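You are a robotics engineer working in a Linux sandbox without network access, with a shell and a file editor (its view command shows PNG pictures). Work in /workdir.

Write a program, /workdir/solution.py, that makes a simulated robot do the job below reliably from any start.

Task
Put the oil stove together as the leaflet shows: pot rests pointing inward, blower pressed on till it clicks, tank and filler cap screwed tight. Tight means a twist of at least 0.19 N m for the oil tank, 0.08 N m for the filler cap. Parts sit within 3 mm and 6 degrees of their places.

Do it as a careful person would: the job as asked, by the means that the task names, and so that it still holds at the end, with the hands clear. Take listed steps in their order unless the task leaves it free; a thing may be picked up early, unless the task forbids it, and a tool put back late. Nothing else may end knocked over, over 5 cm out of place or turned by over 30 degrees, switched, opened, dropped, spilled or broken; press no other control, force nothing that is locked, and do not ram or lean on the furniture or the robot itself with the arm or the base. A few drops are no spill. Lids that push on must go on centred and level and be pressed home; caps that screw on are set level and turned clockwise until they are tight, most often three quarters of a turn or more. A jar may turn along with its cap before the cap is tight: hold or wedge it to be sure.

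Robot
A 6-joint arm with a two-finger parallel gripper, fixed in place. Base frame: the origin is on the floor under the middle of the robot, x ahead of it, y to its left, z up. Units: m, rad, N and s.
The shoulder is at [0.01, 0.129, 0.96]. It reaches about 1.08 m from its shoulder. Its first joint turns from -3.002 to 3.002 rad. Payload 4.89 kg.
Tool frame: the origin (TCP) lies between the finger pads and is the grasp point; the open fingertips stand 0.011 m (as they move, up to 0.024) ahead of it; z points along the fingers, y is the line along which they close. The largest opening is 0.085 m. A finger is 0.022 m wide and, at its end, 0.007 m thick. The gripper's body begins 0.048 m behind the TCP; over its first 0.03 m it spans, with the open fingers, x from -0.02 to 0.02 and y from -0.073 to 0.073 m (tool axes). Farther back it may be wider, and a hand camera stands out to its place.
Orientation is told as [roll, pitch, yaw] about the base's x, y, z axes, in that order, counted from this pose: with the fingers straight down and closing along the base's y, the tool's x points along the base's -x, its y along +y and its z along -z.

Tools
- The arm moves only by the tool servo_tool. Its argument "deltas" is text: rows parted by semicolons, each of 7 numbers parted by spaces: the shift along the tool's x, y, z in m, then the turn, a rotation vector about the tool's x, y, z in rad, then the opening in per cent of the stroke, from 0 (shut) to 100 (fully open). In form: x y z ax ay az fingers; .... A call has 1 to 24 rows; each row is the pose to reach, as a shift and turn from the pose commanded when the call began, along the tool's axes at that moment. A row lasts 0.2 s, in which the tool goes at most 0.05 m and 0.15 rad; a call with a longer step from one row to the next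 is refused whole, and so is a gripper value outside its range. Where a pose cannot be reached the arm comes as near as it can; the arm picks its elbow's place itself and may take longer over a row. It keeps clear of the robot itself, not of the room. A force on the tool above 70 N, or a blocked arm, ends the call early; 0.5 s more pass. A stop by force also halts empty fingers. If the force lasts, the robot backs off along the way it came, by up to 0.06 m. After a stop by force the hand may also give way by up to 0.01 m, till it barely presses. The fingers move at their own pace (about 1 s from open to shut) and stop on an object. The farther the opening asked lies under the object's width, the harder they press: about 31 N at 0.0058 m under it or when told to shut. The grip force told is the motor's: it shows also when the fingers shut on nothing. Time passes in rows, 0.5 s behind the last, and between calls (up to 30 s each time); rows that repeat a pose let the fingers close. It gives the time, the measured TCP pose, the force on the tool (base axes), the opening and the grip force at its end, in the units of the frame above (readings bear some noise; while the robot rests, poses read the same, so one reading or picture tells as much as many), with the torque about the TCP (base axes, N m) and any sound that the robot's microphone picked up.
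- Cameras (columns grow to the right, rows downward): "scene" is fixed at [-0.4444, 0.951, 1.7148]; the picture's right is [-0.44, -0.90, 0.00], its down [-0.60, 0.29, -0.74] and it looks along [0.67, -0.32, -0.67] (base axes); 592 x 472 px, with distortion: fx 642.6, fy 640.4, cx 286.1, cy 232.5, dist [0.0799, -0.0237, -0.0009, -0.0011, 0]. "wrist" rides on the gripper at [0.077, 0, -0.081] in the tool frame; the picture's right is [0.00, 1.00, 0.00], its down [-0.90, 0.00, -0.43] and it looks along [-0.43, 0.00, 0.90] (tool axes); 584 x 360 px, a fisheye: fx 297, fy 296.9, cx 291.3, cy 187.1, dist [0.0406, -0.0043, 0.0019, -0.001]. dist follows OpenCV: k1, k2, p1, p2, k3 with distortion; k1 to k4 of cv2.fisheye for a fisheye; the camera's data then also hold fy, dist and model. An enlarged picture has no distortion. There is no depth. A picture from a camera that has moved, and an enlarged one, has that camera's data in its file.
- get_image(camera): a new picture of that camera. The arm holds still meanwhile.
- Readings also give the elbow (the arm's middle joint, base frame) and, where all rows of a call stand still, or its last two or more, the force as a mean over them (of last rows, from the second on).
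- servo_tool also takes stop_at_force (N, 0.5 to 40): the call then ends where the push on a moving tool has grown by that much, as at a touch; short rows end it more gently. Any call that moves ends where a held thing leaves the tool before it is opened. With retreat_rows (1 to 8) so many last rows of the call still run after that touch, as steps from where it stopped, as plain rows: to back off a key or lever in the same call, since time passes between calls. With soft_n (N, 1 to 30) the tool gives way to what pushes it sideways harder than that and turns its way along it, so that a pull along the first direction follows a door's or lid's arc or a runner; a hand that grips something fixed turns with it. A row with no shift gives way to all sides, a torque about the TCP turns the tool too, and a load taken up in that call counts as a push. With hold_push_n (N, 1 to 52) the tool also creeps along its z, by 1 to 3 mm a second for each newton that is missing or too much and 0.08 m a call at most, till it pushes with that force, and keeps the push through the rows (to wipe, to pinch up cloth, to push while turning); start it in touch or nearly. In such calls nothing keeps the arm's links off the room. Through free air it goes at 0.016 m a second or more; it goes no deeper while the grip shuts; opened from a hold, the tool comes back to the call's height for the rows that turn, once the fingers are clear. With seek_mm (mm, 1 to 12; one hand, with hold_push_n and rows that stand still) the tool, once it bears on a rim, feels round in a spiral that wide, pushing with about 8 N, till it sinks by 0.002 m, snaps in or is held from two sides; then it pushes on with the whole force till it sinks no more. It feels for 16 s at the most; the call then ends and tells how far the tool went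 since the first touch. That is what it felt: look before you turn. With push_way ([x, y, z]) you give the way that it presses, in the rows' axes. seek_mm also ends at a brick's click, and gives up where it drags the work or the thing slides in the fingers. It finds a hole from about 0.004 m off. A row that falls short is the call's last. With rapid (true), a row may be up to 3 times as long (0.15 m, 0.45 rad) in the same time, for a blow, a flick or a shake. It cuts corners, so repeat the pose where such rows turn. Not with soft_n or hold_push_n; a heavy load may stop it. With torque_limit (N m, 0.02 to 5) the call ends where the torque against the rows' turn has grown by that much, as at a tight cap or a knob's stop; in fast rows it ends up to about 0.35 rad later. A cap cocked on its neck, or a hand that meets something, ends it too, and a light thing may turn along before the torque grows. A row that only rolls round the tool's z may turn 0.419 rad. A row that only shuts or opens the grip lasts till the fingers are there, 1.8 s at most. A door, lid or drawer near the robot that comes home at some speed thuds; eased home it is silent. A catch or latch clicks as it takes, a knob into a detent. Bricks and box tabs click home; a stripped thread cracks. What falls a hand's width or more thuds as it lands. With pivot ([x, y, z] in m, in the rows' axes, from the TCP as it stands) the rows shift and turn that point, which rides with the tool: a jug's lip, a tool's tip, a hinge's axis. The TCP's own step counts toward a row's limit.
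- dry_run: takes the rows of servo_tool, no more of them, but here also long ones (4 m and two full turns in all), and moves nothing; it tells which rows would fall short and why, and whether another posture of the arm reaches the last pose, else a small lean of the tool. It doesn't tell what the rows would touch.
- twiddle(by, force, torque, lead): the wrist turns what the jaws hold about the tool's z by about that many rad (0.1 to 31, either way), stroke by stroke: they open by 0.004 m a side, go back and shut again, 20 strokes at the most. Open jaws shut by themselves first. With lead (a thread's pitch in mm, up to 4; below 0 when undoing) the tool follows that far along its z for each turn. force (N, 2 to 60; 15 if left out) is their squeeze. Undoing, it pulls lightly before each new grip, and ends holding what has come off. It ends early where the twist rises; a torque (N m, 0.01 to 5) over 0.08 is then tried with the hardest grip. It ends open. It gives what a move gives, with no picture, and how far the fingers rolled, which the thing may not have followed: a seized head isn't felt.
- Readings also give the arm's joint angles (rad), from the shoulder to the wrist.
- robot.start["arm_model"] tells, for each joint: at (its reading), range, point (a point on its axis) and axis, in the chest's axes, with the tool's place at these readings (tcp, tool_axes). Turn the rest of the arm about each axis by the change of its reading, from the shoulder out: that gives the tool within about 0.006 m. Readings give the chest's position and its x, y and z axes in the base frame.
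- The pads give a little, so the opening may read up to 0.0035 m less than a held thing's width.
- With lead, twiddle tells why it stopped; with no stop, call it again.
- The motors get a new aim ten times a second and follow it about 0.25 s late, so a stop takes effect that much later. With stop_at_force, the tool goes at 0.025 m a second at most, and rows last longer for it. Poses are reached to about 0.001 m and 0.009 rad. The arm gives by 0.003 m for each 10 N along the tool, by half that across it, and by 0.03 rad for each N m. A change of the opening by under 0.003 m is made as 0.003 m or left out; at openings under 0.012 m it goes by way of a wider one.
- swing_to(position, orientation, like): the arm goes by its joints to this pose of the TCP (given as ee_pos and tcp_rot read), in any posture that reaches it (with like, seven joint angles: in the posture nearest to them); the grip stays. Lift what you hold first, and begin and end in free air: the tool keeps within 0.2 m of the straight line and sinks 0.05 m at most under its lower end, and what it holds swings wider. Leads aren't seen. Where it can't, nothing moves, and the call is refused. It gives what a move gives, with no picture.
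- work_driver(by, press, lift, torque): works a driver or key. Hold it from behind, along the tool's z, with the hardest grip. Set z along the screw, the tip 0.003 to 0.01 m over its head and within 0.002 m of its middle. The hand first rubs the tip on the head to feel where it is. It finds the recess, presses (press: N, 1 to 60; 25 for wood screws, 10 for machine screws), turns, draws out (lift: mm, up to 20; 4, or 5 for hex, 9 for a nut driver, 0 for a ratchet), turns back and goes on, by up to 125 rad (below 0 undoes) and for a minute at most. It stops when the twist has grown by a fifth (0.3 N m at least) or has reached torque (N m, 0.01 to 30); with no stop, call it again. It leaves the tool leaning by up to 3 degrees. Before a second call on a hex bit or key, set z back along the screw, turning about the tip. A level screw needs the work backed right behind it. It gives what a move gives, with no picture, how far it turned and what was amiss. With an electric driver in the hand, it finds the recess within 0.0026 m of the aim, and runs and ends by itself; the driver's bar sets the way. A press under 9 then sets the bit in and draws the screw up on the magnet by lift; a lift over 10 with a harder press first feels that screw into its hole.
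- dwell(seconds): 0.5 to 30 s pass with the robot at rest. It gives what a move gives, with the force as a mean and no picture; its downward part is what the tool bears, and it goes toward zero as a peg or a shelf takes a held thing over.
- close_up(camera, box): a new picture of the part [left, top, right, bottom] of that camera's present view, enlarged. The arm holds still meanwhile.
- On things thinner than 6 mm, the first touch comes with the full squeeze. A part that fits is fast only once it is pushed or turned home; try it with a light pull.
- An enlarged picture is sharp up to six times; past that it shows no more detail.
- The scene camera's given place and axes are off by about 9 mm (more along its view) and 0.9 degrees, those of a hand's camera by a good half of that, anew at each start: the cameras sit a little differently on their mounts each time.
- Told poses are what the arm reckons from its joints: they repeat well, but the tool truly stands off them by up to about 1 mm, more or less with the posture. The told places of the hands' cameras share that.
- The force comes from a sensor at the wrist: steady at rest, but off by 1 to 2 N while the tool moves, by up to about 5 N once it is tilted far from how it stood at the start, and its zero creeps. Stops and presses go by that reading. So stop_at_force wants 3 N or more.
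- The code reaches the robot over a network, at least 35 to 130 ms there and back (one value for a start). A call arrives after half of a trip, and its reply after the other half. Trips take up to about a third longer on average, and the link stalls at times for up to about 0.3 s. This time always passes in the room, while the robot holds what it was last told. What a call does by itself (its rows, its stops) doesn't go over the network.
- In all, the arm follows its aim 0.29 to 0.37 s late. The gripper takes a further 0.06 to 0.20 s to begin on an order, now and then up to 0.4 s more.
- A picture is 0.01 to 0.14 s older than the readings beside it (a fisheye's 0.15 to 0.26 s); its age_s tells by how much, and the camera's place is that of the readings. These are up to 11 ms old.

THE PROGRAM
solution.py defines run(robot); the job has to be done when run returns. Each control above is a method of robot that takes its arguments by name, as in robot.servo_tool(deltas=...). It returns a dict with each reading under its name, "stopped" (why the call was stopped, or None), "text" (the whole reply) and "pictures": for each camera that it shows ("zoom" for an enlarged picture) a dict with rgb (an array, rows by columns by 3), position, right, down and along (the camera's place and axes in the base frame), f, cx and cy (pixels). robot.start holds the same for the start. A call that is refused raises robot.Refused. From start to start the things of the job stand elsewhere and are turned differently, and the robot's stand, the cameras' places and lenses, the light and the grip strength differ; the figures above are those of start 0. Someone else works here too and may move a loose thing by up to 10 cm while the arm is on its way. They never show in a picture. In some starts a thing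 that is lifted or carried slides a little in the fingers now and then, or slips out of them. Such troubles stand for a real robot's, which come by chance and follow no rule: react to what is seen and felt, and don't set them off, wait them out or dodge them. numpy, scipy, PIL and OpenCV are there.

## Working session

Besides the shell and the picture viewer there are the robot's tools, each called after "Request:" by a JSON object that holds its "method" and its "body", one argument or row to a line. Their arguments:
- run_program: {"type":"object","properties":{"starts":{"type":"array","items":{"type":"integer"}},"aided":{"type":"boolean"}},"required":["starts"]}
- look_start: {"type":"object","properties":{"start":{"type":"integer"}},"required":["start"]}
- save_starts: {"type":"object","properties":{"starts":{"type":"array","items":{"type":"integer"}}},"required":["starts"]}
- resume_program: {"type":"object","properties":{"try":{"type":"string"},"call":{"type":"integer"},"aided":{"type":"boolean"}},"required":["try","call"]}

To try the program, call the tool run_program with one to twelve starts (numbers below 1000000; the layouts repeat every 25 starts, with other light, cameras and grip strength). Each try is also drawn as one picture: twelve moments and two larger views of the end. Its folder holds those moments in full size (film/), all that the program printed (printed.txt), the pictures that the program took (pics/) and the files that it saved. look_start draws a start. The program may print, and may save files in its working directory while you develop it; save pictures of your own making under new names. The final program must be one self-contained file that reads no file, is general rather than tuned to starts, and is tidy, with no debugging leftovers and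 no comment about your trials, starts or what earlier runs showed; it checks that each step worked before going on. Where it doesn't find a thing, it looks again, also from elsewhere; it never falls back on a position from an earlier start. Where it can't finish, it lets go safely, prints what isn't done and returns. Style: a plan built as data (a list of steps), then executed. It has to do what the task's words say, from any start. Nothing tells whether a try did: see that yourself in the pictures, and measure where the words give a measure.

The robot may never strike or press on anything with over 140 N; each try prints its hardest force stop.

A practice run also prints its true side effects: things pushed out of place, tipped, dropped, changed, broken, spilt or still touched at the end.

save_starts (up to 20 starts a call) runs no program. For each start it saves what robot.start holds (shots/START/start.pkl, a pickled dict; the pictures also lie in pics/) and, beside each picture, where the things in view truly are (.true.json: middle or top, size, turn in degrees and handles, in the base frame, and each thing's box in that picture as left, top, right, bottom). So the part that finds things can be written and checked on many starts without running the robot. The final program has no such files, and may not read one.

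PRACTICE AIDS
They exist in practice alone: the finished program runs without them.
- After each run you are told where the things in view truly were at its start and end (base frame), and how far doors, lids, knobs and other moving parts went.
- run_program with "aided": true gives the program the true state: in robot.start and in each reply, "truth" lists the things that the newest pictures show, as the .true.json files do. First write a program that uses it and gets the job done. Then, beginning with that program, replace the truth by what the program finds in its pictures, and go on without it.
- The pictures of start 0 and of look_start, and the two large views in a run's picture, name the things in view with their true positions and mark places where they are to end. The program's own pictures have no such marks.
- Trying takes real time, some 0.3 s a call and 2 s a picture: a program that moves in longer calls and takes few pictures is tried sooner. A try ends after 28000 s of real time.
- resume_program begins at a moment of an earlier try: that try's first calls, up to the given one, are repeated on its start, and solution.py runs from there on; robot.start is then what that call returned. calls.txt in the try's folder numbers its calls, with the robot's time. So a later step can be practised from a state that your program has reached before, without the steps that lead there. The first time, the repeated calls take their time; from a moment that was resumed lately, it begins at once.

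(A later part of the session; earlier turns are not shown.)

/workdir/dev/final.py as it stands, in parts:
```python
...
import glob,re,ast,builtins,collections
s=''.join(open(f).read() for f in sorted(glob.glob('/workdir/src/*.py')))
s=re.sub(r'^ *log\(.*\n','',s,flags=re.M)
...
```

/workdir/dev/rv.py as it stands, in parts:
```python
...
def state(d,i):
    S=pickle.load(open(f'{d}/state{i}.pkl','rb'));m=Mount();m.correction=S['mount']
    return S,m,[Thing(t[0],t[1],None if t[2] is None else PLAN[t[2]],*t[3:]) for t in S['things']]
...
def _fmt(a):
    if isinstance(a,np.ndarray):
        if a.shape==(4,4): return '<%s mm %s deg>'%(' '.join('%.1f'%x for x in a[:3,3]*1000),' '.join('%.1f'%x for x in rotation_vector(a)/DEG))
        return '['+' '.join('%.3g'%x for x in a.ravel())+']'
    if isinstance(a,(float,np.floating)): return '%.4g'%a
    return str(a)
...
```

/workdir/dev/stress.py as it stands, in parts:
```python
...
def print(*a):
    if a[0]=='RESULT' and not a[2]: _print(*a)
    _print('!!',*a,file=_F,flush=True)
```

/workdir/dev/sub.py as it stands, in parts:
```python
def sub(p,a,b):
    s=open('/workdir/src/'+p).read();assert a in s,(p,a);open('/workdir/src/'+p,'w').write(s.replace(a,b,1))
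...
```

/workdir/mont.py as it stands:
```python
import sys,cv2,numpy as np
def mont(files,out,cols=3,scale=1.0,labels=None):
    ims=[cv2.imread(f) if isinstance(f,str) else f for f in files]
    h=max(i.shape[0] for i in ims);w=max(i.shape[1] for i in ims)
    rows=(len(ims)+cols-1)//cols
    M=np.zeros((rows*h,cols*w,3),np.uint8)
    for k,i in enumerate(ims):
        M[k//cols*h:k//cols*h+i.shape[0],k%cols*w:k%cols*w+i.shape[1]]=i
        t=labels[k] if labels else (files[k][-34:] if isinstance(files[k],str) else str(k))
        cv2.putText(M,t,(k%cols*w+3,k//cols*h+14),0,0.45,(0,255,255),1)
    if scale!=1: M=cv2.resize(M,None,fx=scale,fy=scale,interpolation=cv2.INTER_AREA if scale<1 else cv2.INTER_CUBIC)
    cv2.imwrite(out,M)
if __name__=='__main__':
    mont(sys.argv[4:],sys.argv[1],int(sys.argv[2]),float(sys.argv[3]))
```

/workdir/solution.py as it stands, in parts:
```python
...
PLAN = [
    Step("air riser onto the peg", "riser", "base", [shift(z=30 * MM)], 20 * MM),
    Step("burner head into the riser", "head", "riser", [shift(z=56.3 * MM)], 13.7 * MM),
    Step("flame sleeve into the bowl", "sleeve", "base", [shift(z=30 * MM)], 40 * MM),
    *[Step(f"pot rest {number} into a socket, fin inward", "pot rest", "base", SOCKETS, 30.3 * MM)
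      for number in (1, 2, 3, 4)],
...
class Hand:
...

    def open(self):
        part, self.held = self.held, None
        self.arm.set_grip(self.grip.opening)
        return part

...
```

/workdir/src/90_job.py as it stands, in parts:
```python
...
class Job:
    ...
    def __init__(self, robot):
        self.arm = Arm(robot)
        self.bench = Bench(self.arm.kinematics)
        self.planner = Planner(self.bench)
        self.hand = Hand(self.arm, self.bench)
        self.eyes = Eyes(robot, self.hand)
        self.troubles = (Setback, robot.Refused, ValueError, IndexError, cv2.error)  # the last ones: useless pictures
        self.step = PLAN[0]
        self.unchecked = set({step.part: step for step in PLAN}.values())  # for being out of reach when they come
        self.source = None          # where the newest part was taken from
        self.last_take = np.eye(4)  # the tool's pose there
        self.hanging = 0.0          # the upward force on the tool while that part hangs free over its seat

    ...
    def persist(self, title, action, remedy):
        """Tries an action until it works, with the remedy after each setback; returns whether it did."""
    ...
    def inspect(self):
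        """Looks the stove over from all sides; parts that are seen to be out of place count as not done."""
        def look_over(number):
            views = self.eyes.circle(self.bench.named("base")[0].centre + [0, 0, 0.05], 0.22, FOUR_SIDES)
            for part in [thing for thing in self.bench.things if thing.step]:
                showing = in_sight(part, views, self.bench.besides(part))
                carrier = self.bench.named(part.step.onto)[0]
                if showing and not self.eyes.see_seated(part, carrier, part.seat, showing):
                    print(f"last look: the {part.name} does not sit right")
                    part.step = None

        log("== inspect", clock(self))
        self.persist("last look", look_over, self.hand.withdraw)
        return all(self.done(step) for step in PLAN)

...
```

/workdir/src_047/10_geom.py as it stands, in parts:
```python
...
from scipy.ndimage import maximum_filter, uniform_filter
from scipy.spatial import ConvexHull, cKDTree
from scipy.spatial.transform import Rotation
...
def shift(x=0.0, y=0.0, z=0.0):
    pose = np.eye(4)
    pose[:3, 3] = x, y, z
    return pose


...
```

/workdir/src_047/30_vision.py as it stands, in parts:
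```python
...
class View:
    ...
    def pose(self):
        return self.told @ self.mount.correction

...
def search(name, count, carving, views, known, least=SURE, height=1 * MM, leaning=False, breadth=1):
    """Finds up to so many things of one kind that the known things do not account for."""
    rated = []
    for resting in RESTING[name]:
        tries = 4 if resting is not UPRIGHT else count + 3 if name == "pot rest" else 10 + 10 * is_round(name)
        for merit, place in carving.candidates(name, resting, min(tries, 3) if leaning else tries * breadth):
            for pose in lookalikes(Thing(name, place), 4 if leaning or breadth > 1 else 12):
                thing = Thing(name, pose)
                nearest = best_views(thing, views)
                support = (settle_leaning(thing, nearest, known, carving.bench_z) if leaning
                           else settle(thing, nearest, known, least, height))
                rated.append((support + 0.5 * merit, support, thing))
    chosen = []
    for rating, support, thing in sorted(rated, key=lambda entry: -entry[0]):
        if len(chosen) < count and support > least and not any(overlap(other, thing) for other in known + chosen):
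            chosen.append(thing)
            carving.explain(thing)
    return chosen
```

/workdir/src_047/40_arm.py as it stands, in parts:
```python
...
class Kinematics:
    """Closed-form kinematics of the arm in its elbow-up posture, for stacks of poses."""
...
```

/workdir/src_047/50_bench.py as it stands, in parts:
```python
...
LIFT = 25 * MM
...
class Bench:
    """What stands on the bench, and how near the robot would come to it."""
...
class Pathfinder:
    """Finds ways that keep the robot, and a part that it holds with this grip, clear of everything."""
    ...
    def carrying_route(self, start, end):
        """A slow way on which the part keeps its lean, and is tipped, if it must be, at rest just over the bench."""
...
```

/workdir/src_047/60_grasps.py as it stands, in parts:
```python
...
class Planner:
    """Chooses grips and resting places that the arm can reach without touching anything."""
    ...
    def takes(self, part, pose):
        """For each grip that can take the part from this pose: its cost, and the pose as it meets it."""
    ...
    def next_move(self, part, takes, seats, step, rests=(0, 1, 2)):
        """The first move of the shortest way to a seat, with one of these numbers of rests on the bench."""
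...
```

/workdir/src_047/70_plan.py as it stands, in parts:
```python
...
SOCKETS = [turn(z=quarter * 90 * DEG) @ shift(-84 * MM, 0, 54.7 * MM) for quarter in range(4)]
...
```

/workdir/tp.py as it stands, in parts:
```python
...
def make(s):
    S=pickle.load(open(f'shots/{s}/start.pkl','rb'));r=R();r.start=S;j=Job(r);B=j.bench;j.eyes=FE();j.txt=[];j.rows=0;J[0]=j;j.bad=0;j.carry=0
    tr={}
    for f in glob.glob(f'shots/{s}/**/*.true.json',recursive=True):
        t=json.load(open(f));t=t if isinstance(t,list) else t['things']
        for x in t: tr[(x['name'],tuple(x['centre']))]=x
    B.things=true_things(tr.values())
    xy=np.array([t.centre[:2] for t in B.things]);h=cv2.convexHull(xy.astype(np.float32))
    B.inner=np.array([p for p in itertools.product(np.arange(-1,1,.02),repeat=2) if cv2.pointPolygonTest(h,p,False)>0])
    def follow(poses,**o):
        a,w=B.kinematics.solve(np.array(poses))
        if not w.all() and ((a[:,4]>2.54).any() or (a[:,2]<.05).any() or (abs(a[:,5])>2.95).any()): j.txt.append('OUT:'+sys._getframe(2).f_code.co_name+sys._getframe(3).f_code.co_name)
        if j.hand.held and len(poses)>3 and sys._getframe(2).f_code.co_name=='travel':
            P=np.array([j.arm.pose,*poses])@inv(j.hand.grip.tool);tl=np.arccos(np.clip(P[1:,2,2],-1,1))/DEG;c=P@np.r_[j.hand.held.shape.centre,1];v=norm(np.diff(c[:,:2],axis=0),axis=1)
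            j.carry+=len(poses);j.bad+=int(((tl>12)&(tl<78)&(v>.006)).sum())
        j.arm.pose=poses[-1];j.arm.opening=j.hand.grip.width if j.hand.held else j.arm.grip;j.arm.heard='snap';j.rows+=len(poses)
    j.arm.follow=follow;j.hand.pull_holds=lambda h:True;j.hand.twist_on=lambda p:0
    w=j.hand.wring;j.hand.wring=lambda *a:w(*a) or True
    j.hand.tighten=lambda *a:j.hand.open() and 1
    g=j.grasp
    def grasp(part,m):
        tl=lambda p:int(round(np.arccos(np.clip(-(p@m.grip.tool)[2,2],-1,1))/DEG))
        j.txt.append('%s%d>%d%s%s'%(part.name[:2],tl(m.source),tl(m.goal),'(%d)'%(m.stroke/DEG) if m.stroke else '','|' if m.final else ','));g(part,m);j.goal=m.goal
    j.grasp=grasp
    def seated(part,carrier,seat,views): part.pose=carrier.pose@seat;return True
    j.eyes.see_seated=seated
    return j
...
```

```bash
cd /workdir && cat > /tmp/p.py <<'E'
from sub import *
import glob,re
sub('10_geom.py','import ConvexHull, cKDTree','import cKDTree')
sub('30_vision.py','for rating, support, thing in sorted','for _, support, thing in sorted')
sub('90_job.py','def look_over(number):','def look_over():')
sub('90_job.py','self.persist("last look", look_over, self.hand.withdraw)','self.persist("last look", lambda number: look_over(), self.hand.withdraw)')
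sub('90_job.py','''        self.troubles = (Setback, robot.Refused, ValueError, IndexError, cv2.error)  # the last ones: useless pictures
''','''        self.troubles = (Setback, robot.Refused, ValueError, IndexError, cv2.error)  # bad pictures raise the last three
''')
sub('90_job.py','''        self.unchecked = set({step.part: step for step in PLAN}.values())  # for being out of reach when they come
''','''        # One step for each kind of part that is yet to be checked for staying within reach.
        self.unchecked = set({step.part: step for step in PLAN}.values())
''')
for f in glob.glob('/workdir/src/*.py'):
    s=open(f).read();t=re.sub(r'(self|hand)\.open\(\)',r'\1.loosen()',s).replace('def open(self):','def loosen(self):')
    if t!=s: open(f,'w').write(t)
E
PYTHONPATH=dev python /tmp/p.py; sed -i 's/j.hand.open()/j.hand.loosen()/' tp.py; python tp.py 3 | cut -c1-150; python dev/final.py; grep -n "loosen\|open(" solution.py; cp solution.py final_049.py; rm -rf src_049; cp -r src src_049
```

```text
3 True ri0>0| he0>0| sl0>0| po10>10| po0>0| po0>0| po0>0| bl50>40| T55 ta60>30(270)| T55 ca0>0(300)| 1391 372 0 24s
check 521     """Redness, blueness and brightness of each pixel, on a log scale."""
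never used {'run', '__init__'}
undefined set()
2002 lines
1383:    def loosen(self):
1393:        part = self.loosen()
1430:        self.loosen()
1855:                hand.loosen()
1988:                self.hand.loosen()
```

Request:
{"method": "run_program", "body": {
  "starts": [141,143,144,145,146,147,160,161]
}}

```text
start 141: the program ran to its end; ended at 888 s after 458 calls; force stops 0; side effects: none; picture: runs/049_start141/film.png
truly, at the start (base frame, m): stove base middle [0.533, 0.471, 0.791], turned -45.0 degrees; air riser middle [0.139, 0.602, 0.775], turned 103.0 degrees; brass burner head middle [0.37, 0.398, 0.753], turned -69.0 degrees; flame sleeve middle [0.275, 0.784, 0.794], turned 152.0 degrees; pot rest middle [0.849, 0.174, 0.795], turned 168.0 degrees; pot rest middle [0.624, 0.115, 0.795], turned 7.0 degrees; pot rest middle [0.903, 0.404, 0.795], turned 104.0 degrees; pot rest middle [0.767, 0.467, 0.795], turned 168.0 degrees; battery blower middle [0.141, 0.737, 0.767], turned -1.0 degrees; oil tank middle [0.239, 0.565, 0.768], turned 25.0 degrees; filler cap middle [0.422, 0.338, 0.747], turned -159.0 degrees; pot rest block middle [0.747, 0.238, 0.758], turned 45.0 degrees
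truly, at the end (base frame, m): stove base middle [0.533, 0.471, 0.791], turned -45.0 degrees; air riser middle [0.534, 0.471, 0.807], turned 66.0 degrees; brass burner head middle [0.534, 0.471, 0.842], turned -73.0 degrees; flame sleeve middle [0.534, 0.471, 0.826], turned 134.0 degrees; pot rest middle [0.49, 0.515, 0.852], turned 135.0 degrees; pot rest middle [0.578, 0.515, 0.852], turned 45.0 degrees; pot rest middle [0.577, 0.427, 0.852], turned -45.0 degrees; pot rest middle [0.489, 0.428, 0.852], turned -135.0 degrees; battery blower middle [0.417, 0.588, 0.813], turned -165.0 degrees; oil tank middle [0.65, 0.354, 0.882], turned 0.0 degrees; filler cap middle [0.65, 0.354, 0.926], turned 171.0 degrees
The stove is put together.

start 143: the program ran to its end; ended at 2645 s after 1262 calls; force stops 0; side effects: stove rest1 on the floor; picture: runs/049_start143/film.png
truly, at the start (base frame, m): stove base middle [0.658, 0.487, 0.791], turned 46.0 degrees; air riser middle [0.347, 0.861, 0.775], turned 77.0 degrees; brass burner head middle [0.378, 0.65, 0.753], turned 128.0 degrees; flame sleeve middle [0.563, 0.752, 0.794], turned -10.0 degrees; pot rest middle [0.783, 0.391, 0.795], turned -147.0 degrees; pot rest middle [0.673, 0.239, 0.795], turned 90.0 degrees; pot rest middle [0.904, 0.208, 0.795], turned -128.0 degrees; pot rest middle [0.808, 0.238, 0.795], turned -110.0 degrees; battery blower middle [0.237, 0.794, 0.767], turned 33.0 degrees; oil tank middle [0.408, 0.534, 0.768], turned -67.0 degrees; filler cap middle [0.708, 0.303, 0.747], turned 131.0 degrees
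truly, at the end (base frame, m): stove base middle [0.658, 0.487, 0.791], turned 46.0 degrees; air riser middle [0.658, 0.487, 0.807], turned 39.0 degrees; brass burner head middle [0.658, 0.488, 0.842], turned 98.0 degrees; flame sleeve middle [0.658, 0.487, 0.826], turned -41.0 degrees; pot rest middle [0.613, 0.53, 0.852], turned 136.0 degrees; pot rest middle [0.381, 0.068, 0.012], turned -39.0 degrees; pot rest middle [0.615, 0.442, 0.852], turned -134.0 degrees; pot rest middle [0.701, 0.532, 0.852], turned 46.0 degrees; battery blower middle [0.237, 0.794, 0.767], turned 33.0 degrees; oil tank middle [0.408, 0.534, 0.768], turned -67.0 degrees; filler cap middle [0.708, 0.303, 0.747], turned 131.0 degrees
pot rest 4 into a socket, fin inward: the pot rest slipped out of the fingers
pot rest 4 into a socket, fin inward: the pot rest is not to be seen
pot rest 4 into a socket, fin inward: the pot rest is not to be seen
pot rest 4 into a socket, fin inward: the pot rest is not to be seen
pot rest 4 into a socket, fin inward: the pot rest is not to be seen
pot rest 4 into a socket, fin inward: the pot rest is not to be seen
pot rest 4 into a socket, fin inward: the pot rest is not to be seen
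pot rest 4 into a socket, fin inward: the pot rest is not to be seen
pot rest 4 into a socket, fin inward: the pot rest is not to be seen
pot rest 4 into a socket, fin inward: the pot rest is not to be seen
pot rest 4 into a socket, fin inward: the pot rest is not to be seen
pot rest 4 into a socket, fin inward: the pot rest is not to be seen
Not done: pot rest 4 into a socket, fin inward; blower pressed onto the spigot; oil tank screwed onto the valve; filler cap screwed onto the tank

start 144: the program ran to its end; ended at 906 s after 459 calls; force stops 0; side effects: none; picture: runs/049_start144/film.png
truly, at the start (base frame, m): stove base middle [0.627, 0.452, 0.791], turned 45.0 degrees; air riser middle [0.351, 0.602, 0.775], turned 41.0 degrees; brass burner head middle [0.41, 0.477, 0.753], turned 107.0 degrees; flame sleeve middle [0.397, 0.726, 0.794], turned -19.0 degrees; pot rest middle [0.845, 0.375, 0.795], turned -88.0 degrees; pot rest middle [0.839, 0.071, 0.795], turned 160.0 degrees; pot rest middle [0.632, 0.215, 0.795], turned 176.0 degrees; pot rest middle [1.008, 0.298, 0.795], turned -12.0 degrees; battery blower middle [0.182, 0.609, 0.767], turned -21.0 degrees; oil tank middle [0.466, 0.556, 0.768], turned -40.0 degrees; filler cap middle [0.734, 0.286, 0.747], turned -92.0 degrees
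truly, at the end (base frame, m): stove base middle [0.628, 0.452, 0.791], turned 45.0 degrees; air riser middle [0.628, 0.452, 0.807], turned 18.0 degrees; brass burner head middle [0.628, 0.451, 0.842], turned 178.0 degrees; flame sleeve middle [0.627, 0.452, 0.826], turned -51.0 degrees; pot rest middle [0.583, 0.408, 0.852], turned -135.0 degrees; pot rest middle [0.584, 0.495, 0.852], turned 135.0 degrees; pot rest middle [0.672, 0.408, 0.852], turned -45.0 degrees; pot rest middle [0.672, 0.496, 0.852], turned 45.0 degrees; battery blower middle [0.511, 0.335, 0.813], turned -149.0 degrees; oil tank middle [0.744, 0.569, 0.882], turned -70.0 degrees; filler cap middle [0.744, 0.569, 0.926], turned 176.0 degrees
burner head into the riser: the head slipped out of the fingers
The stove is put together.

start 145: the program ran to its end; ended at 823 s after 409 calls; force stops 0; side effects: none; picture: runs/049_start145/film.png
truly, at the start (base frame, m): stove base middle [0.474, 0.448, 0.791], turned 30.0 degrees; air riser middle [0.011, 0.74, 0.775], turned 137.0 degrees; brass burner head middle [0.193, 0.692, 0.753], turned 16.0 degrees; flame sleeve middle [0.308, 0.837, 0.794], turned 77.0 degrees; pot rest middle [0.791, 0.425, 0.795], turned 85.0 degrees; pot rest middle [0.695, 0.378, 0.795], turned 45.0 degrees; pot rest middle [0.676, 0.157, 0.795], turned -24.0 degrees; pot rest middle [0.811, 0.211, 0.795], turned -16.0 degrees; battery blower middle [0.287, 0.64, 0.767], turned 88.0 degrees; oil tank middle [0.173, 0.541, 0.768], turned -142.0 degrees; filler cap middle [0.543, 0.23, 0.747], turned -67.0 degrees; pot rest block middle [0.677, 0.238, 0.758], turned 45.0 degrees
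truly, at the end (base frame, m): stove base middle [0.474, 0.448, 0.791], turned 30.0 degrees; air riser middle [0.474, 0.448, 0.807], turned 86.0 degrees; brass burner head middle [0.474, 0.448, 0.842], turned -22.0 degrees; flame sleeve middle [0.473, 0.448, 0.826], turned 46.0 degrees; pot rest middle [0.528, 0.48, 0.852], turned 30.0 degrees; pot rest middle [0.443, 0.502, 0.852], turned 120.0 degrees; pot rest middle [0.505, 0.395, 0.852], turned -60.0 degrees; pot rest middle [0.42, 0.418, 0.852], turned -150.0 degrees; battery blower middle [0.331, 0.365, 0.813], turned -179.0 degrees; oil tank middle [0.616, 0.532, 0.882], turned -15.0 degrees; filler cap middle [0.616, 0.532, 0.926], turned -82.0 degrees
The stove is put together.

start 146: the program ran to its end; ended at 945 s after 461 calls; force stops 0; side effects: none; picture: runs/049_start146/film.png
truly, at the start (base frame, m): stove base middle [0.596, 0.548, 0.791], turned -43.0 degrees; air riser middle [0.303, 0.619, 0.775], turned 10.0 degrees; brass burner head middle [0.557, 0.83, 0.753], turned 57.0 degrees; flame sleeve middle [0.392, 0.78, 0.794], turned -126.0 degrees; pot rest middle [0.673, 0.224, 0.795], turned -24.0 degrees; pot rest middle [0.912, 0.251, 0.795], turned -142.0 degrees; pot rest middle [0.783, 0.139, 0.795], turned 57.0 degrees; pot rest middle [0.753, 0.638, 0.795], turned 16.0 degrees; battery blower middle [0.415, 0.443, 0.767], turned 43.0 degrees; oil tank middle [0.196, 0.766, 0.768], turned -101.0 degrees; filler cap middle [0.578, 0.337, 0.747], turned -64.0 degrees
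truly, at the end (base frame, m): stove base middle [0.596, 0.547, 0.791], turned -43.0 degrees; air riser middle [0.596, 0.547, 0.807], turned -13.0 degrees; brass burner head middle [0.596, 0.547, 0.842], turned 35.0 degrees; flame sleeve middle [0.597, 0.547, 0.826], turned -156.0 degrees; pot rest middle [0.55, 0.59, 0.852], turned 137.0 degrees; pot rest middle [0.554, 0.502, 0.852], turned -133.0 degrees; pot rest middle [0.642, 0.505, 0.852], turned -43.0 degrees; pot rest middle [0.638, 0.593, 0.852], turned 47.0 degrees; battery blower middle [0.475, 0.659, 0.813], turned -133.0 degrees; oil tank middle [0.717, 0.435, 0.882], turned 123.0 degrees; filler cap middle [0.717, 0.435, 0.926], turned -90.0 degrees
The stove is put together.

start 147: the program ran to its end; ended at 842 s after 414 calls; force stops 0; side effects: none; picture: runs/049_start147/film.png
truly, at the start (base frame, m): stove base middle [0.525, 0.539, 0.791], turned -45.0 degrees; air riser middle [0.597, 0.758, 0.775], turned 153.0 degrees; brass burner head middle [0.204, 0.681, 0.753], turned 146.0 degrees; flame sleeve middle [0.5, 0.945, 0.794], turned -101.0 degrees; pot rest middle [0.73, 0.588, 0.795], turned 42.0 degrees; pot rest middle [0.804, 0.217, 0.795], turned 106.0 degrees; pot rest middle [0.495, 0.339, 0.795], turned -37.0 degrees; pot rest middle [0.785, 0.537, 0.795], turned -167.0 degrees; battery blower middle [0.348, 0.725, 0.767], turned -102.0 degrees; oil tank middle [0.202, 0.812, 0.768], turned -40.0 degrees; filler cap middle [0.661, 0.326, 0.747], turned -147.0 degrees
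truly, at the end (base frame, m): stove base middle [0.525, 0.539, 0.791], turned -45.0 degrees; air riser middle [0.524, 0.539, 0.807], turned 143.0 degrees; brass burner head middle [0.524, 0.538, 0.842], turned 123.0 degrees; flame sleeve middle [0.524, 0.538, 0.826], turned -141.0 degrees; pot rest middle [0.568, 0.583, 0.852], turned 45.0 degrees; pot rest middle [0.569, 0.494, 0.852], turned -45.0 degrees; pot rest middle [0.48, 0.583, 0.852], turned 135.0 degrees; pot rest middle [0.48, 0.495, 0.852], turned -135.0 degrees; battery blower middle [0.408, 0.655, 0.813], turned -164.0 degrees; oil tank middle [0.641, 0.422, 0.882], turned 10.0 degrees; filler cap middle [0.641, 0.422, 0.926], turned -135.0 degrees
The stove is put together.

start 160: the program ran to its end; ended at 928 s after 437 calls; force stops 0; side effects: none; picture: runs/049_start160/film.png
truly, at the start (base frame, m): stove base middle [0.709, -0.165, 0.791], turned -134.0 degrees; air riser middle [0.815, 0.071, 0.775], turned -118.0 degrees; brass burner head middle [0.926, -0.043, 0.753], turned -156.0 degrees; flame sleeve middle [0.996, 0.024, 0.794], turned 138.0 degrees; pot rest middle [0.527, -0.072, 0.795], turned -88.0 degrees; pot rest middle [0.419, -0.23, 0.795], turned 30.0 degrees; pot rest middle [0.672, -0.547, 0.795], turned -83.0 degrees; pot rest middle [0.285, -0.4, 0.795], turned -103.0 degrees; battery blower middle [0.927, 0.172, 0.767], turned 76.0 degrees; oil tank middle [0.671, 0.07, 0.768], turned -161.0 degrees; filler cap middle [0.536, -0.353, 0.747], turned 120.0 degrees; pot rest block middle [0.451, -0.394, 0.758], turned -45.0 degrees
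truly, at the end (base frame, m): stove base middle [0.709, -0.165, 0.791], turned -134.0 degrees; air riser middle [0.709, -0.165, 0.807], turned -135.0 degrees; brass burner head middle [0.709, -0.165, 0.842], turned 174.0 degrees; flame sleeve middle [0.708, -0.164, 0.826], turned 88.0 degrees; pot rest middle [0.664, -0.122, 0.852], turned 136.0 degrees; pot rest middle [0.666, -0.209, 0.852], turned -134.0 degrees; pot rest middle [0.753, -0.208, 0.852], turned -44.0 degrees; pot rest middle [0.752, -0.12, 0.852], turned 46.0 degrees; battery blower middle [0.823, -0.046, 0.813], turned 152.0 degrees; oil tank middle [0.594, -0.284, 0.882], turned -74.0 degrees; filler cap middle [0.594, -0.284, 0.926], turned 128.0 degrees
flame sleeve into the bowl: the sleeve is not as it was
The stove is put together.

start 161: the program ran to its end; ended at 846 s after 402 calls; force stops 0; side effects: none; picture: runs/049_start161/film.png
truly, at the start (base frame, m): stove base middle [0.681, 0.568, 0.791], turned -44.0 degrees; air riser middle [0.437, 0.742, 0.775], turned -95.0 degrees; brass burner head middle [0.353, 0.744, 0.753], turned -122.0 degrees; flame sleeve middle [0.498, 0.81, 0.794], turned 123.0 degrees; pot rest middle [0.849, 0.17, 0.795], turned 97.0 degrees; pot rest middle [0.663, 0.331, 0.795], turned 6.0 degrees; pot rest middle [0.705, 0.274, 0.795], turned 56.0 degrees; pot rest middle [0.959, 0.562, 0.795], turned 65.0 degrees; battery blower middle [0.503, 0.501, 0.767], turned 142.0 degrees; oil tank middle [0.342, 0.629, 0.768], turned -144.0 degrees; filler cap middle [0.908, 0.259, 0.747], turned -95.0 degrees
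truly, at the end (base frame, m): stove base middle [0.681, 0.568, 0.791], turned -44.0 degrees; air riser middle [0.681, 0.568, 0.807], turned -113.0 degrees; brass burner head middle [0.681, 0.568, 0.842], turned -153.0 degrees; flame sleeve middle [0.681, 0.567, 0.826], turned 67.0 degrees; pot rest middle [0.638, 0.522, 0.852], turned -134.0 degrees; pot rest middle [0.636, 0.61, 0.852], turned 136.0 degrees; pot rest middle [0.725, 0.525, 0.852], turned -44.0 degrees; pot rest middle [0.724, 0.613, 0.852], turned 46.0 degrees; battery blower middle [0.562, 0.682, 0.813], turned -148.0 degrees; oil tank middle [0.8, 0.453, 0.882], turned 7.0 degrees; filler cap middle [0.8, 0.453, 0.926], turned -106.0 degrees
The stove is put together.
```

View /workdir/runs/049_start143/film.png

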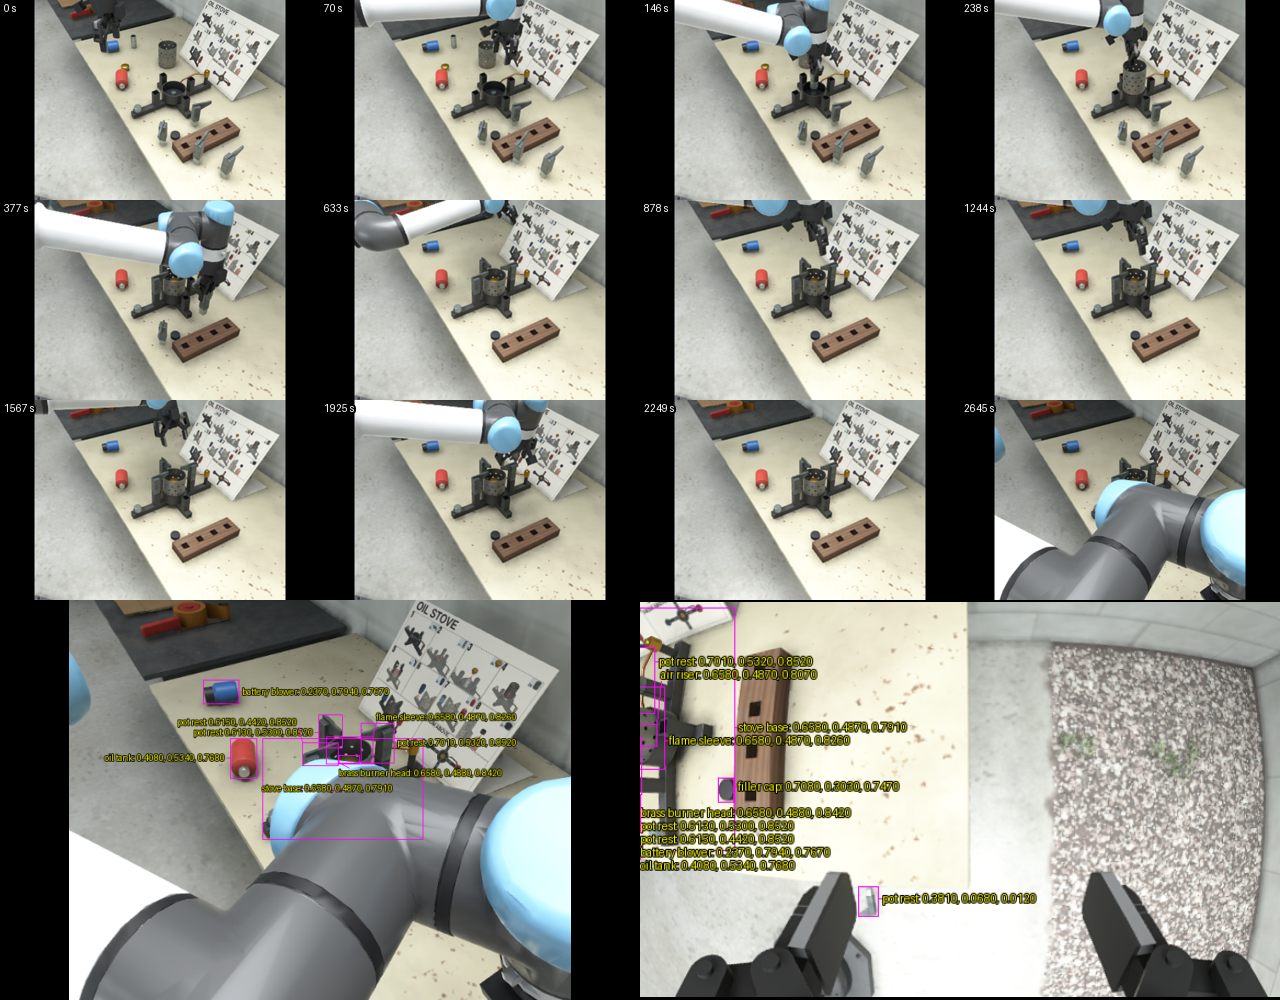

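```bash
cd /workdir; ls runs/049_start143; awk '$2>340 && $2<450' runs/049_start143/calls.txt | cut -c1-100 | tr '\n' ';'; ls runs/049_start143/pics | head -120 | tr '\n' ' '; grep -A14 "== pot rest 4" runs/044_start118/log.txt | cut -c1-170
```

```text
calls.txt
film
film.png
pics
printed.txt
solution.py
166 341.0 s servo_tool;167 346.9 s servo_tool;168 348.7 s servo_tool;169 352.1 s servo_tool;170 353.3 s dwell;171 353.4 s close_up;172 358.3 s servo_tool;173 359.5 s dwell;174 359.6 s close_up;175 361.6 s servo_tool;176 364.8 s servo_tool;177 366.2 s servo_tool;178 368.7 s servo_tool;179 369.9 s dwell;180 370.0 s close_up;181 376.7 s servo_tool;182 382.3 s servo_tool;183 383.5 s servo_tool;184 384.6 s dwell;185 384.7 s close_up;186 387.0 s servo_tool;187 388.9 s servo_tool;188 390.0 s dwell;189 390.1 s close_up;190 392.5 s servo_tool;191 393.7 s servo_tool;192 394.9 s servo_tool;193 400.9 s servo_tool;194 402.3 s servo_tool;195 405.7 s servo_tool;196 406.8 s dwell;197 406.9 s close_up;198 411.7 s servo_tool;199 412.8 s dwell;200 412.9 s close_up;201 415.0 s servo_tool;202 418.0 s servo_tool;203 419.4 s servo_tool;204 421.6 s servo_tool;205 422.7 s dwell;206 422.9 s close_up;207 427.5 s servo_tool;208 428.7 s servo_tool;209 430.7 s servo_tool;210 432.7 s servo_tool;211 434.9 s servo_tool;212 436.1 s dwell;213 436.2 s close_up;214 439.5 s servo_tool;215 440.6 s dwell;216 440.7 s close_up;217 444.4 s servo_tool;218 445.5 s dwell;219 445.6 s close_up;220 449.1 s servo_tool;000_scene.json 000_scene.png 000_wrist.json 000_wrist.png 003_zoom.json 003_zoom.png 007_zoom.json 007_zoom.png 010_zoom.json 010_zoom.png 014_zoom.json 014_zoom.png 017_zoom.json 017_zoom.png 021_zoom.json 021_zoom.png 024_zoom.json 024_zoom.png 028_zoom.json 028_zoom.png 031_zoom.json 031_zoom.png 035_zoom.json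 035_zoom.png 039_zoom.json 039_zoom.png 043_zoom.json 043_zoom.png 047_zoom.json 047_zoom.png 051_zoom.json 051_zoom.png 055_zoom.json 055_zoom.png 060_zoom.json 060_zoom.png 067_zoom.json 067_zoom.png 072_zoom.json 072_zoom.png 077_zoom.json 077_zoom.png 084_zoom.json 084_zoom.png 088_zoom.json 088_zoom.png 095_zoom.json 095_zoom.png 098_zoom.json 098_zoom.png 1000_zoom.json 1000_zoom.png 1003_zoom.json 1003_zoom.png 1006_zoom.json 1006_zoom.png 1009_zoom.json 1009_zoom.png 1012_zoom.json 1012_zoom.png 1015_zoom.json 1015_zoom.png 1018_zoom.json 1018_zoom.png 1021_zoom.json 1021_zoom.png 1024_zoom.json 1024_zoom.png 1027_zoom.json 1027_zoom.png 1030_zoom.json 1030_zoom.png 1033_zoom.json 1033_zoom.png 1037_zoom.json 1037_zoom.png 103_zoom.json 103_zoom.png 1040_zoom.json 1040_zoom.png 1043_zoom.json 1043_zoom.png 1046_zoom.json 1046_zoom.png 1049_zoom.json 1049_zoom.png 1052_zoom.json 1052_zoom.png 1055_zoom.json 1055_zoom.png 1059_zoom.json 1059_zoom.png 1062_zoom.json 1062_zoom.png 1065_zoom.json 1065_zoom.png 1069_zoom.json 1069_zoom.png 1072_zoom.json 1072_zoom.png 1075_zoom.json 1075_zoom.png 1078_zoom.json 1078_zoom.png 1082_zoom.json 1082_zoom.png 1085_zoom.json 1085_zoom.png 1088_zoom.json 1088_zoom.png 1091_zoom.json 1091_zoom.png 1097_zoom.json 1097_zoom.png 1100_zoom.json 1100_zoom.png 1103_zoom.json 1103_zoom.png 1106_zoom.json 1106_zoom.png == pot rest 4 into a socket, fin inward : 434.7
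move True <673.1 260.1 739.8 mm 0.0 -0.1 -90.1 deg> <0.0 0.0 93.6 mm 180.0 -0.0 0.0 deg> <717.9 428.3 796.7 mm -0.0 0.1 136.0 deg>
confirm pot rest [0.819 0.516 0.601 0.465] [211 36.3 81.2 12.1]
loose 0.819 1 <-0.3 0.3 -0.4 mm -0.0 -0.0 -0.1 deg> #53
gripped 0.0248 0.0248
held [0.875 0.86 0.869 0.86 0.416] <0.1 -0.5 -0.2 mm -0.1 0.2 -0.3 deg> #54
held [0.897 0.893 0.886 0.88 0.87] <-0.7 -0.0 -0.6 mm -0.1 -0.0 0.0 deg> #55
carrier [0.594 0.632 0.637] 103 <-0.3 0.4 0.3 mm 0.0 -0.0 0.0 deg> #56
held [0.904 0.9 0.882 0.885 0.88] <-0.3 0.0 -0.1 mm -0.0 -0.1 0.1 deg> #57
carrier [0.38 0.418 0.41] 62 <0.0 -0.1 -0.0 mm -0.0 -0.0 0.0 deg> #58
inserted <-0.4 -0.3 -0.5 mm -0.0 0.1 0.1 deg> [-0.8 -0.3 6.4]
carrier [0.374 0.388 0.362] 74 <-0.0 -0.2 0.1 mm 0.0 -0.0 -0.0 deg> #59
seated pot rest [0.857 0.857] <-0.2 -0.1 -0.1 mm -0.1 -0.1 0.1 deg> #60
== blower pressed onto the spigot : 484.9
move True <201.6 771.1 766.4 mm -14.2 91.1 37.3 deg> <-10.3 0.0 57.9 mm 0.0 120.0 0.0 deg> <542.4 368.1 771.4 mm -0.0 0.0 31.0 deg>
```

```bash
cd /workdir && cat > /tmp/a.py <<'E'
exec(open('/workdir/tp.py').read().split("if __name__")[0])
import matplotlib
E
python /tmp/a.py 2>&1 | tail -1; cat > /tmp/a.py <<'E'
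exec(open('/workdir/dev/rv.py').read())
d='runs/044_start118'
S,m,things=state(d,6)
kin=Kinematics(S['start'])
b=Bench(kin,S['z'],things);b.inner=S['inner']
pl=Planner(b);base=things[0]
part=[t for t in things if t.name=='pot rest' and not t.step][0]
taken=[t.pose[:3,3] for t in things if t.name=='pot rest' and t.step]
seats=[base.pose@s for s in SOCKETS if all(norm((base.pose@s)[:3,3]-p)>.01 for p in taken)]
mv=pl.next_move(part,pl.takes(part,part.pose),seats,PLAN[6])
st=shift(z=LIFT)@mv.source@mv.grip.tool;en=shift(z=.07)@mv.goal@mv.grip.tool
w=Pathfinder(b,0.015,part,mv.grip).carrying_route(st,en)
hull=cv2.convexHull(b.inner.astype(np.float32))
for p in [st,*w]:
    q=p@inv(mv.grip.tool);print(_fmt(q),'edge %.0f'%(1000*cv2.pointPolygonTest(hull,tuple(q[:2,3]),True)+60))
E
python /tmp/a.py; d=runs/049_start143/pics; python mont.py /tmp/m.png 3 0.7 $d/200_zoom.png $d/206_zoom.png $d/213_zoom.png $d/216_zoom.png $d/219_zoom.png $d/222_zoom.png; python - <<'E'
import json
for k in (200,206,213): print(json.load(open('/workdir/runs/049_start143/pics/%d_zoom.json'%k))['position'])
E
```

```text
ModuleNotFoundError: No module named 'matplotlib'
<673.1 260.1 764.8 mm 0.0 -0.1 -90.1 deg> edge 47
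<673.1 260.1 781.8 mm 0.0 -0.1 -90.1 deg> edge 47
<673.1 260.1 798.8 mm 0.0 -0.1 -90.1 deg> edge 47
<675.3 264.3 803.4 mm 0.0 -0.1 -93.7 deg> edge 52
<677.4 268.5 803.7 mm 0.0 -0.1 -97.4 deg> edge 56
<679.3 272.4 803.8 mm 0.0 -0.1 -100.7 deg> edge 60
<681.2 276.3 803.9 mm 0.0 -0.1 -104.0 deg> edge 65
<683.0 280.3 801.5 mm 0.0 -0.1 -107.4 deg> edge 69
<684.8 284.2 799.1 mm 0.0 -0.1 -110.7 deg> edge 73
<686.5 288.2 796.8 mm 0.0 -0.1 -114.1 deg> edge 77
<688.2 292.2 797.0 mm 0.0 -0.1 -117.4 deg> edge 81
<689.8 296.3 797.2 mm 0.0 -0.1 -120.8 deg> edge 85
<691.4 300.3 797.4 mm 0.0 -0.1 -124.1 deg> edge 89
<693.0 304.4 797.5 mm 0.0 -0.1 -127.5 deg> edge 93
<694.5 308.5 797.6 mm 0.0 -0.1 -130.8 deg> edge 97
<696.0 312.6 797.7 mm 0.0 -0.1 -134.2 deg> edge 101
<697.4 316.8 797.8 mm 0.0 -0.1 -137.5 deg> edge 105
<698.8 320.9 797.9 mm 0.0 -0.1 -140.9 deg> edge 109
<700.1 325.1 797.9 mm 0.0 -0.1 -144.2 deg> edge 112
<701.4 329.3 797.9 mm 0.0 -0.1 -147.6 deg> edge 116
<702.6 333.5 795.3 mm 0.0 -0.1 -150.9 deg> edge 120
<703.8 337.7 792.6 mm 0.0 -0.1 -154.3 deg> edge 124
<705.0 341.9 790.0 mm 0.0 -0.1 -157.6 deg> edge 128
<706.0 345.8 790.0 mm 0.0 -0.1 -160.7 deg> edge 131
<707.0 349.7 787.3 mm 0.0 -0.1 -163.8 deg> edge 135
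<708.0 354.0 787.2 mm 0.0 -0.1 -167.1 deg> edge 138
<709.0 358.3 795.1 mm 0.0 -0.1 -170.5 deg> edge 142
<709.9 362.6 816.3 mm 0.0 -0.1 -173.8 deg> edge 146
<710.8 366.9 837.5 mm 0.0 -0.1 -177.2 deg> edge 150
<711.6 371.3 853.4 mm -0.0 0.1 179.5 deg> edge 153
<712.4 375.6 858.7 mm -0.0 0.1 176.1 deg> edge 157
<713.1 379.9 863.8 mm -0.0 0.1 172.8 deg> edge 160
<713.8 384.3 866.4 mm -0.0 0.1 169.4 deg> edge 164
<714.4 388.7 868.9 mm -0.0 0.1 166.1 deg> edge 168
<715.0 393.0 868.8 mm -0.0 0.1 162.7 deg> edge 171
<715.5 397.4 868.6 mm -0.0 0.1 159.4 deg> edge 175
<716.0 401.8 868.3 mm -0.0 0.1 156.0 deg> edge 178
<716.5 406.2 868.1 mm -0.0 0.1 152.7 deg> edge 181
<716.9 410.6 867.9 mm -0.0 0.1 149.4 deg> edge 185
<717.2 415.0 867.6 mm -0.0 0.1 146.0 deg> edge 188
<717.5 419.4 867.3 mm -0.0 0.1 142.7 deg> edge 191
<717.7 423.9 867.0 mm -0.0 0.1 139.3 deg> edge 195
<717.9 428.3 866.7 mm -0.0 0.1 136.0 deg> edge 198
<717.9 428.3 866.7 mm -0.0 0.1 136.0 deg> edge 198
[0.542, 0.598, 1.0254][ WARN:0@0.033] global loadsave.cpp:275 findDecoder imread_('runs/049_start143/pics/206_zoom.png'): can't open/read file: check file path/integrity
[ WARN:0@0.033] global loadsave.cpp:275 findDecoder imread_('runs/049_start143/pics/213_zoom.png'): can't open/read file: check file path/integrity
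[ WARN:0@0.033] global loadsave.cpp:275 findDecoder imread_('runs/049_start143/pics/216_zoom.png'): can't open/read file: check file path/integrity
[ WARN:0@0.057] global loadsave.cpp:275 findDecoder imread_('runs/049_start143/pics/222_zoom.png'): can't open/read file: check file path/integrity
Traceback (most recent call last):
  File "/workdir/mont.py", line 14, in <module>
    mont(sys.argv[4:],sys.argv[1],int(sys.argv[2]),float(sys.argv[3]))
    ~~~~^^^^^^^^^^^^^^^^^^^^^^^^^^^^^^^^^^^^^^^^^^^^^^^^^^^^^^^^^^^^^^
  File "/workdir/mont.py", line 4, in mont
    h=max(i.shape[0] for i in ims);w=max(i.shape[1] for i in ims)
  File "/workdir/mont.py", line 4, in <genexpr>
    h=max(i.shape[0] for i in ims);w=max(i.shape[1] for i in ims)
          ^^^^^^^
AttributeError: 'NoneType' object has no attribute 'shape'
Traceback (most recent call last):
  File "<stdin>", line 2, in <module>
FileNotFoundError: [Errno 2] No such file or directory: '/workdir/runs/049_start143/pics/206_zoom.json'
```

View /tmp/m.png

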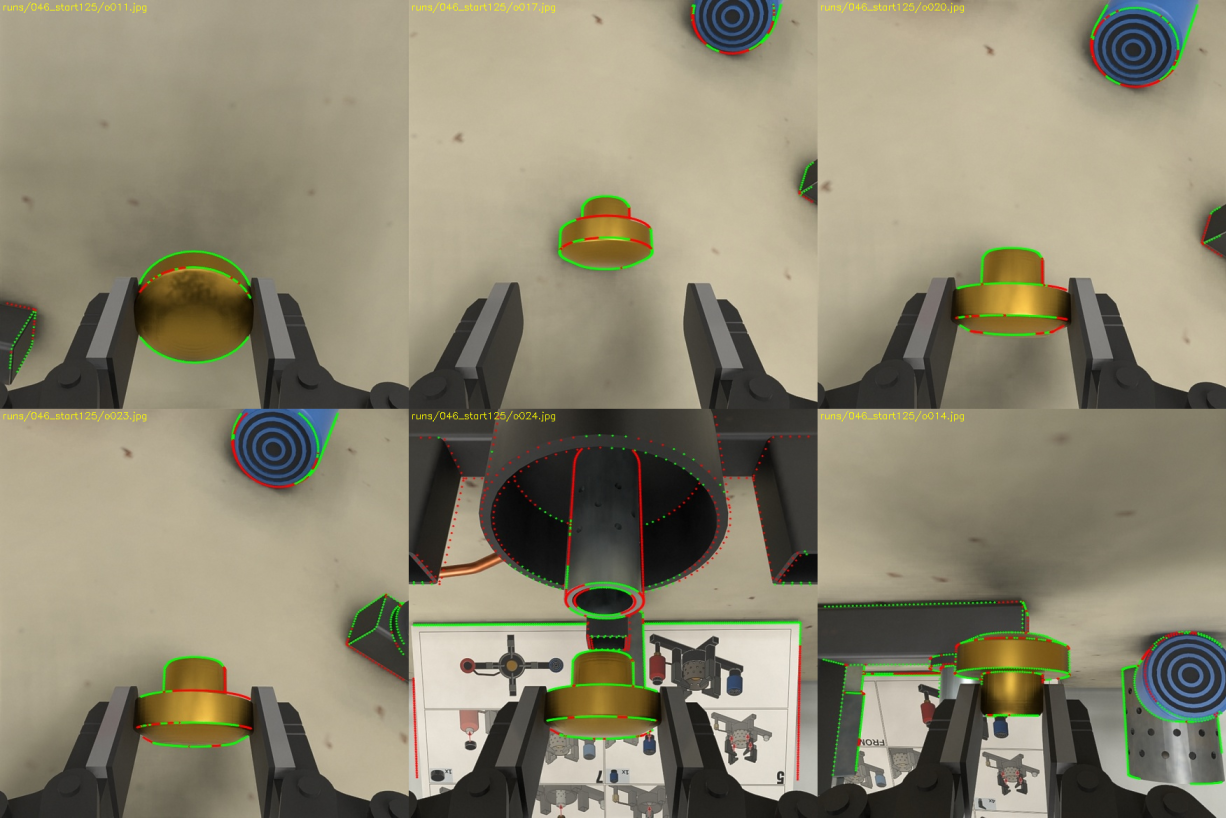

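```bash
cd /workdir && ls && wc -l src/*.py && cmp solution.py final_049.py && echo same
```

```text
base_fit.pkl
dev
final_049.py
grip.pkl
load.py
m2.py
m3.py
m4.py
meas.pkl
meas.py
mk.sh
mont.py
o1.txt
o2.txt
pics
runs
shots
solution.py
src
src_030
src_034
src_038
src_044
src_047
src_049
src_old
start0
t.py
t10.py
t11.py
t12.py
t13.py
t14.py
t15.py
t16.py
t17.py
t18.py
t2.py
t20.py
t21.py
t22.py
t23.py
t3.py
t4.py
t5.py
t6.py
t7.py
t8.py
t9.py
tp.py
tp_a.txt
tp_b.txt
tq.py
tq_a.txt
tq_b.txt
tr.py
ts.py
v
xlib.py
    95 src/10_geom.py
   236 src/20_shapes.py
   404 src/30_vision.py
   150 src/40_arm.py
   167 src/50_bench.py
   200 src/60_grasps.py
    38 src/70_plan.py
   175 src/80_hand.py
   244 src/85_eyes.py
   326 src/90_job.py
  2035 total
same
```

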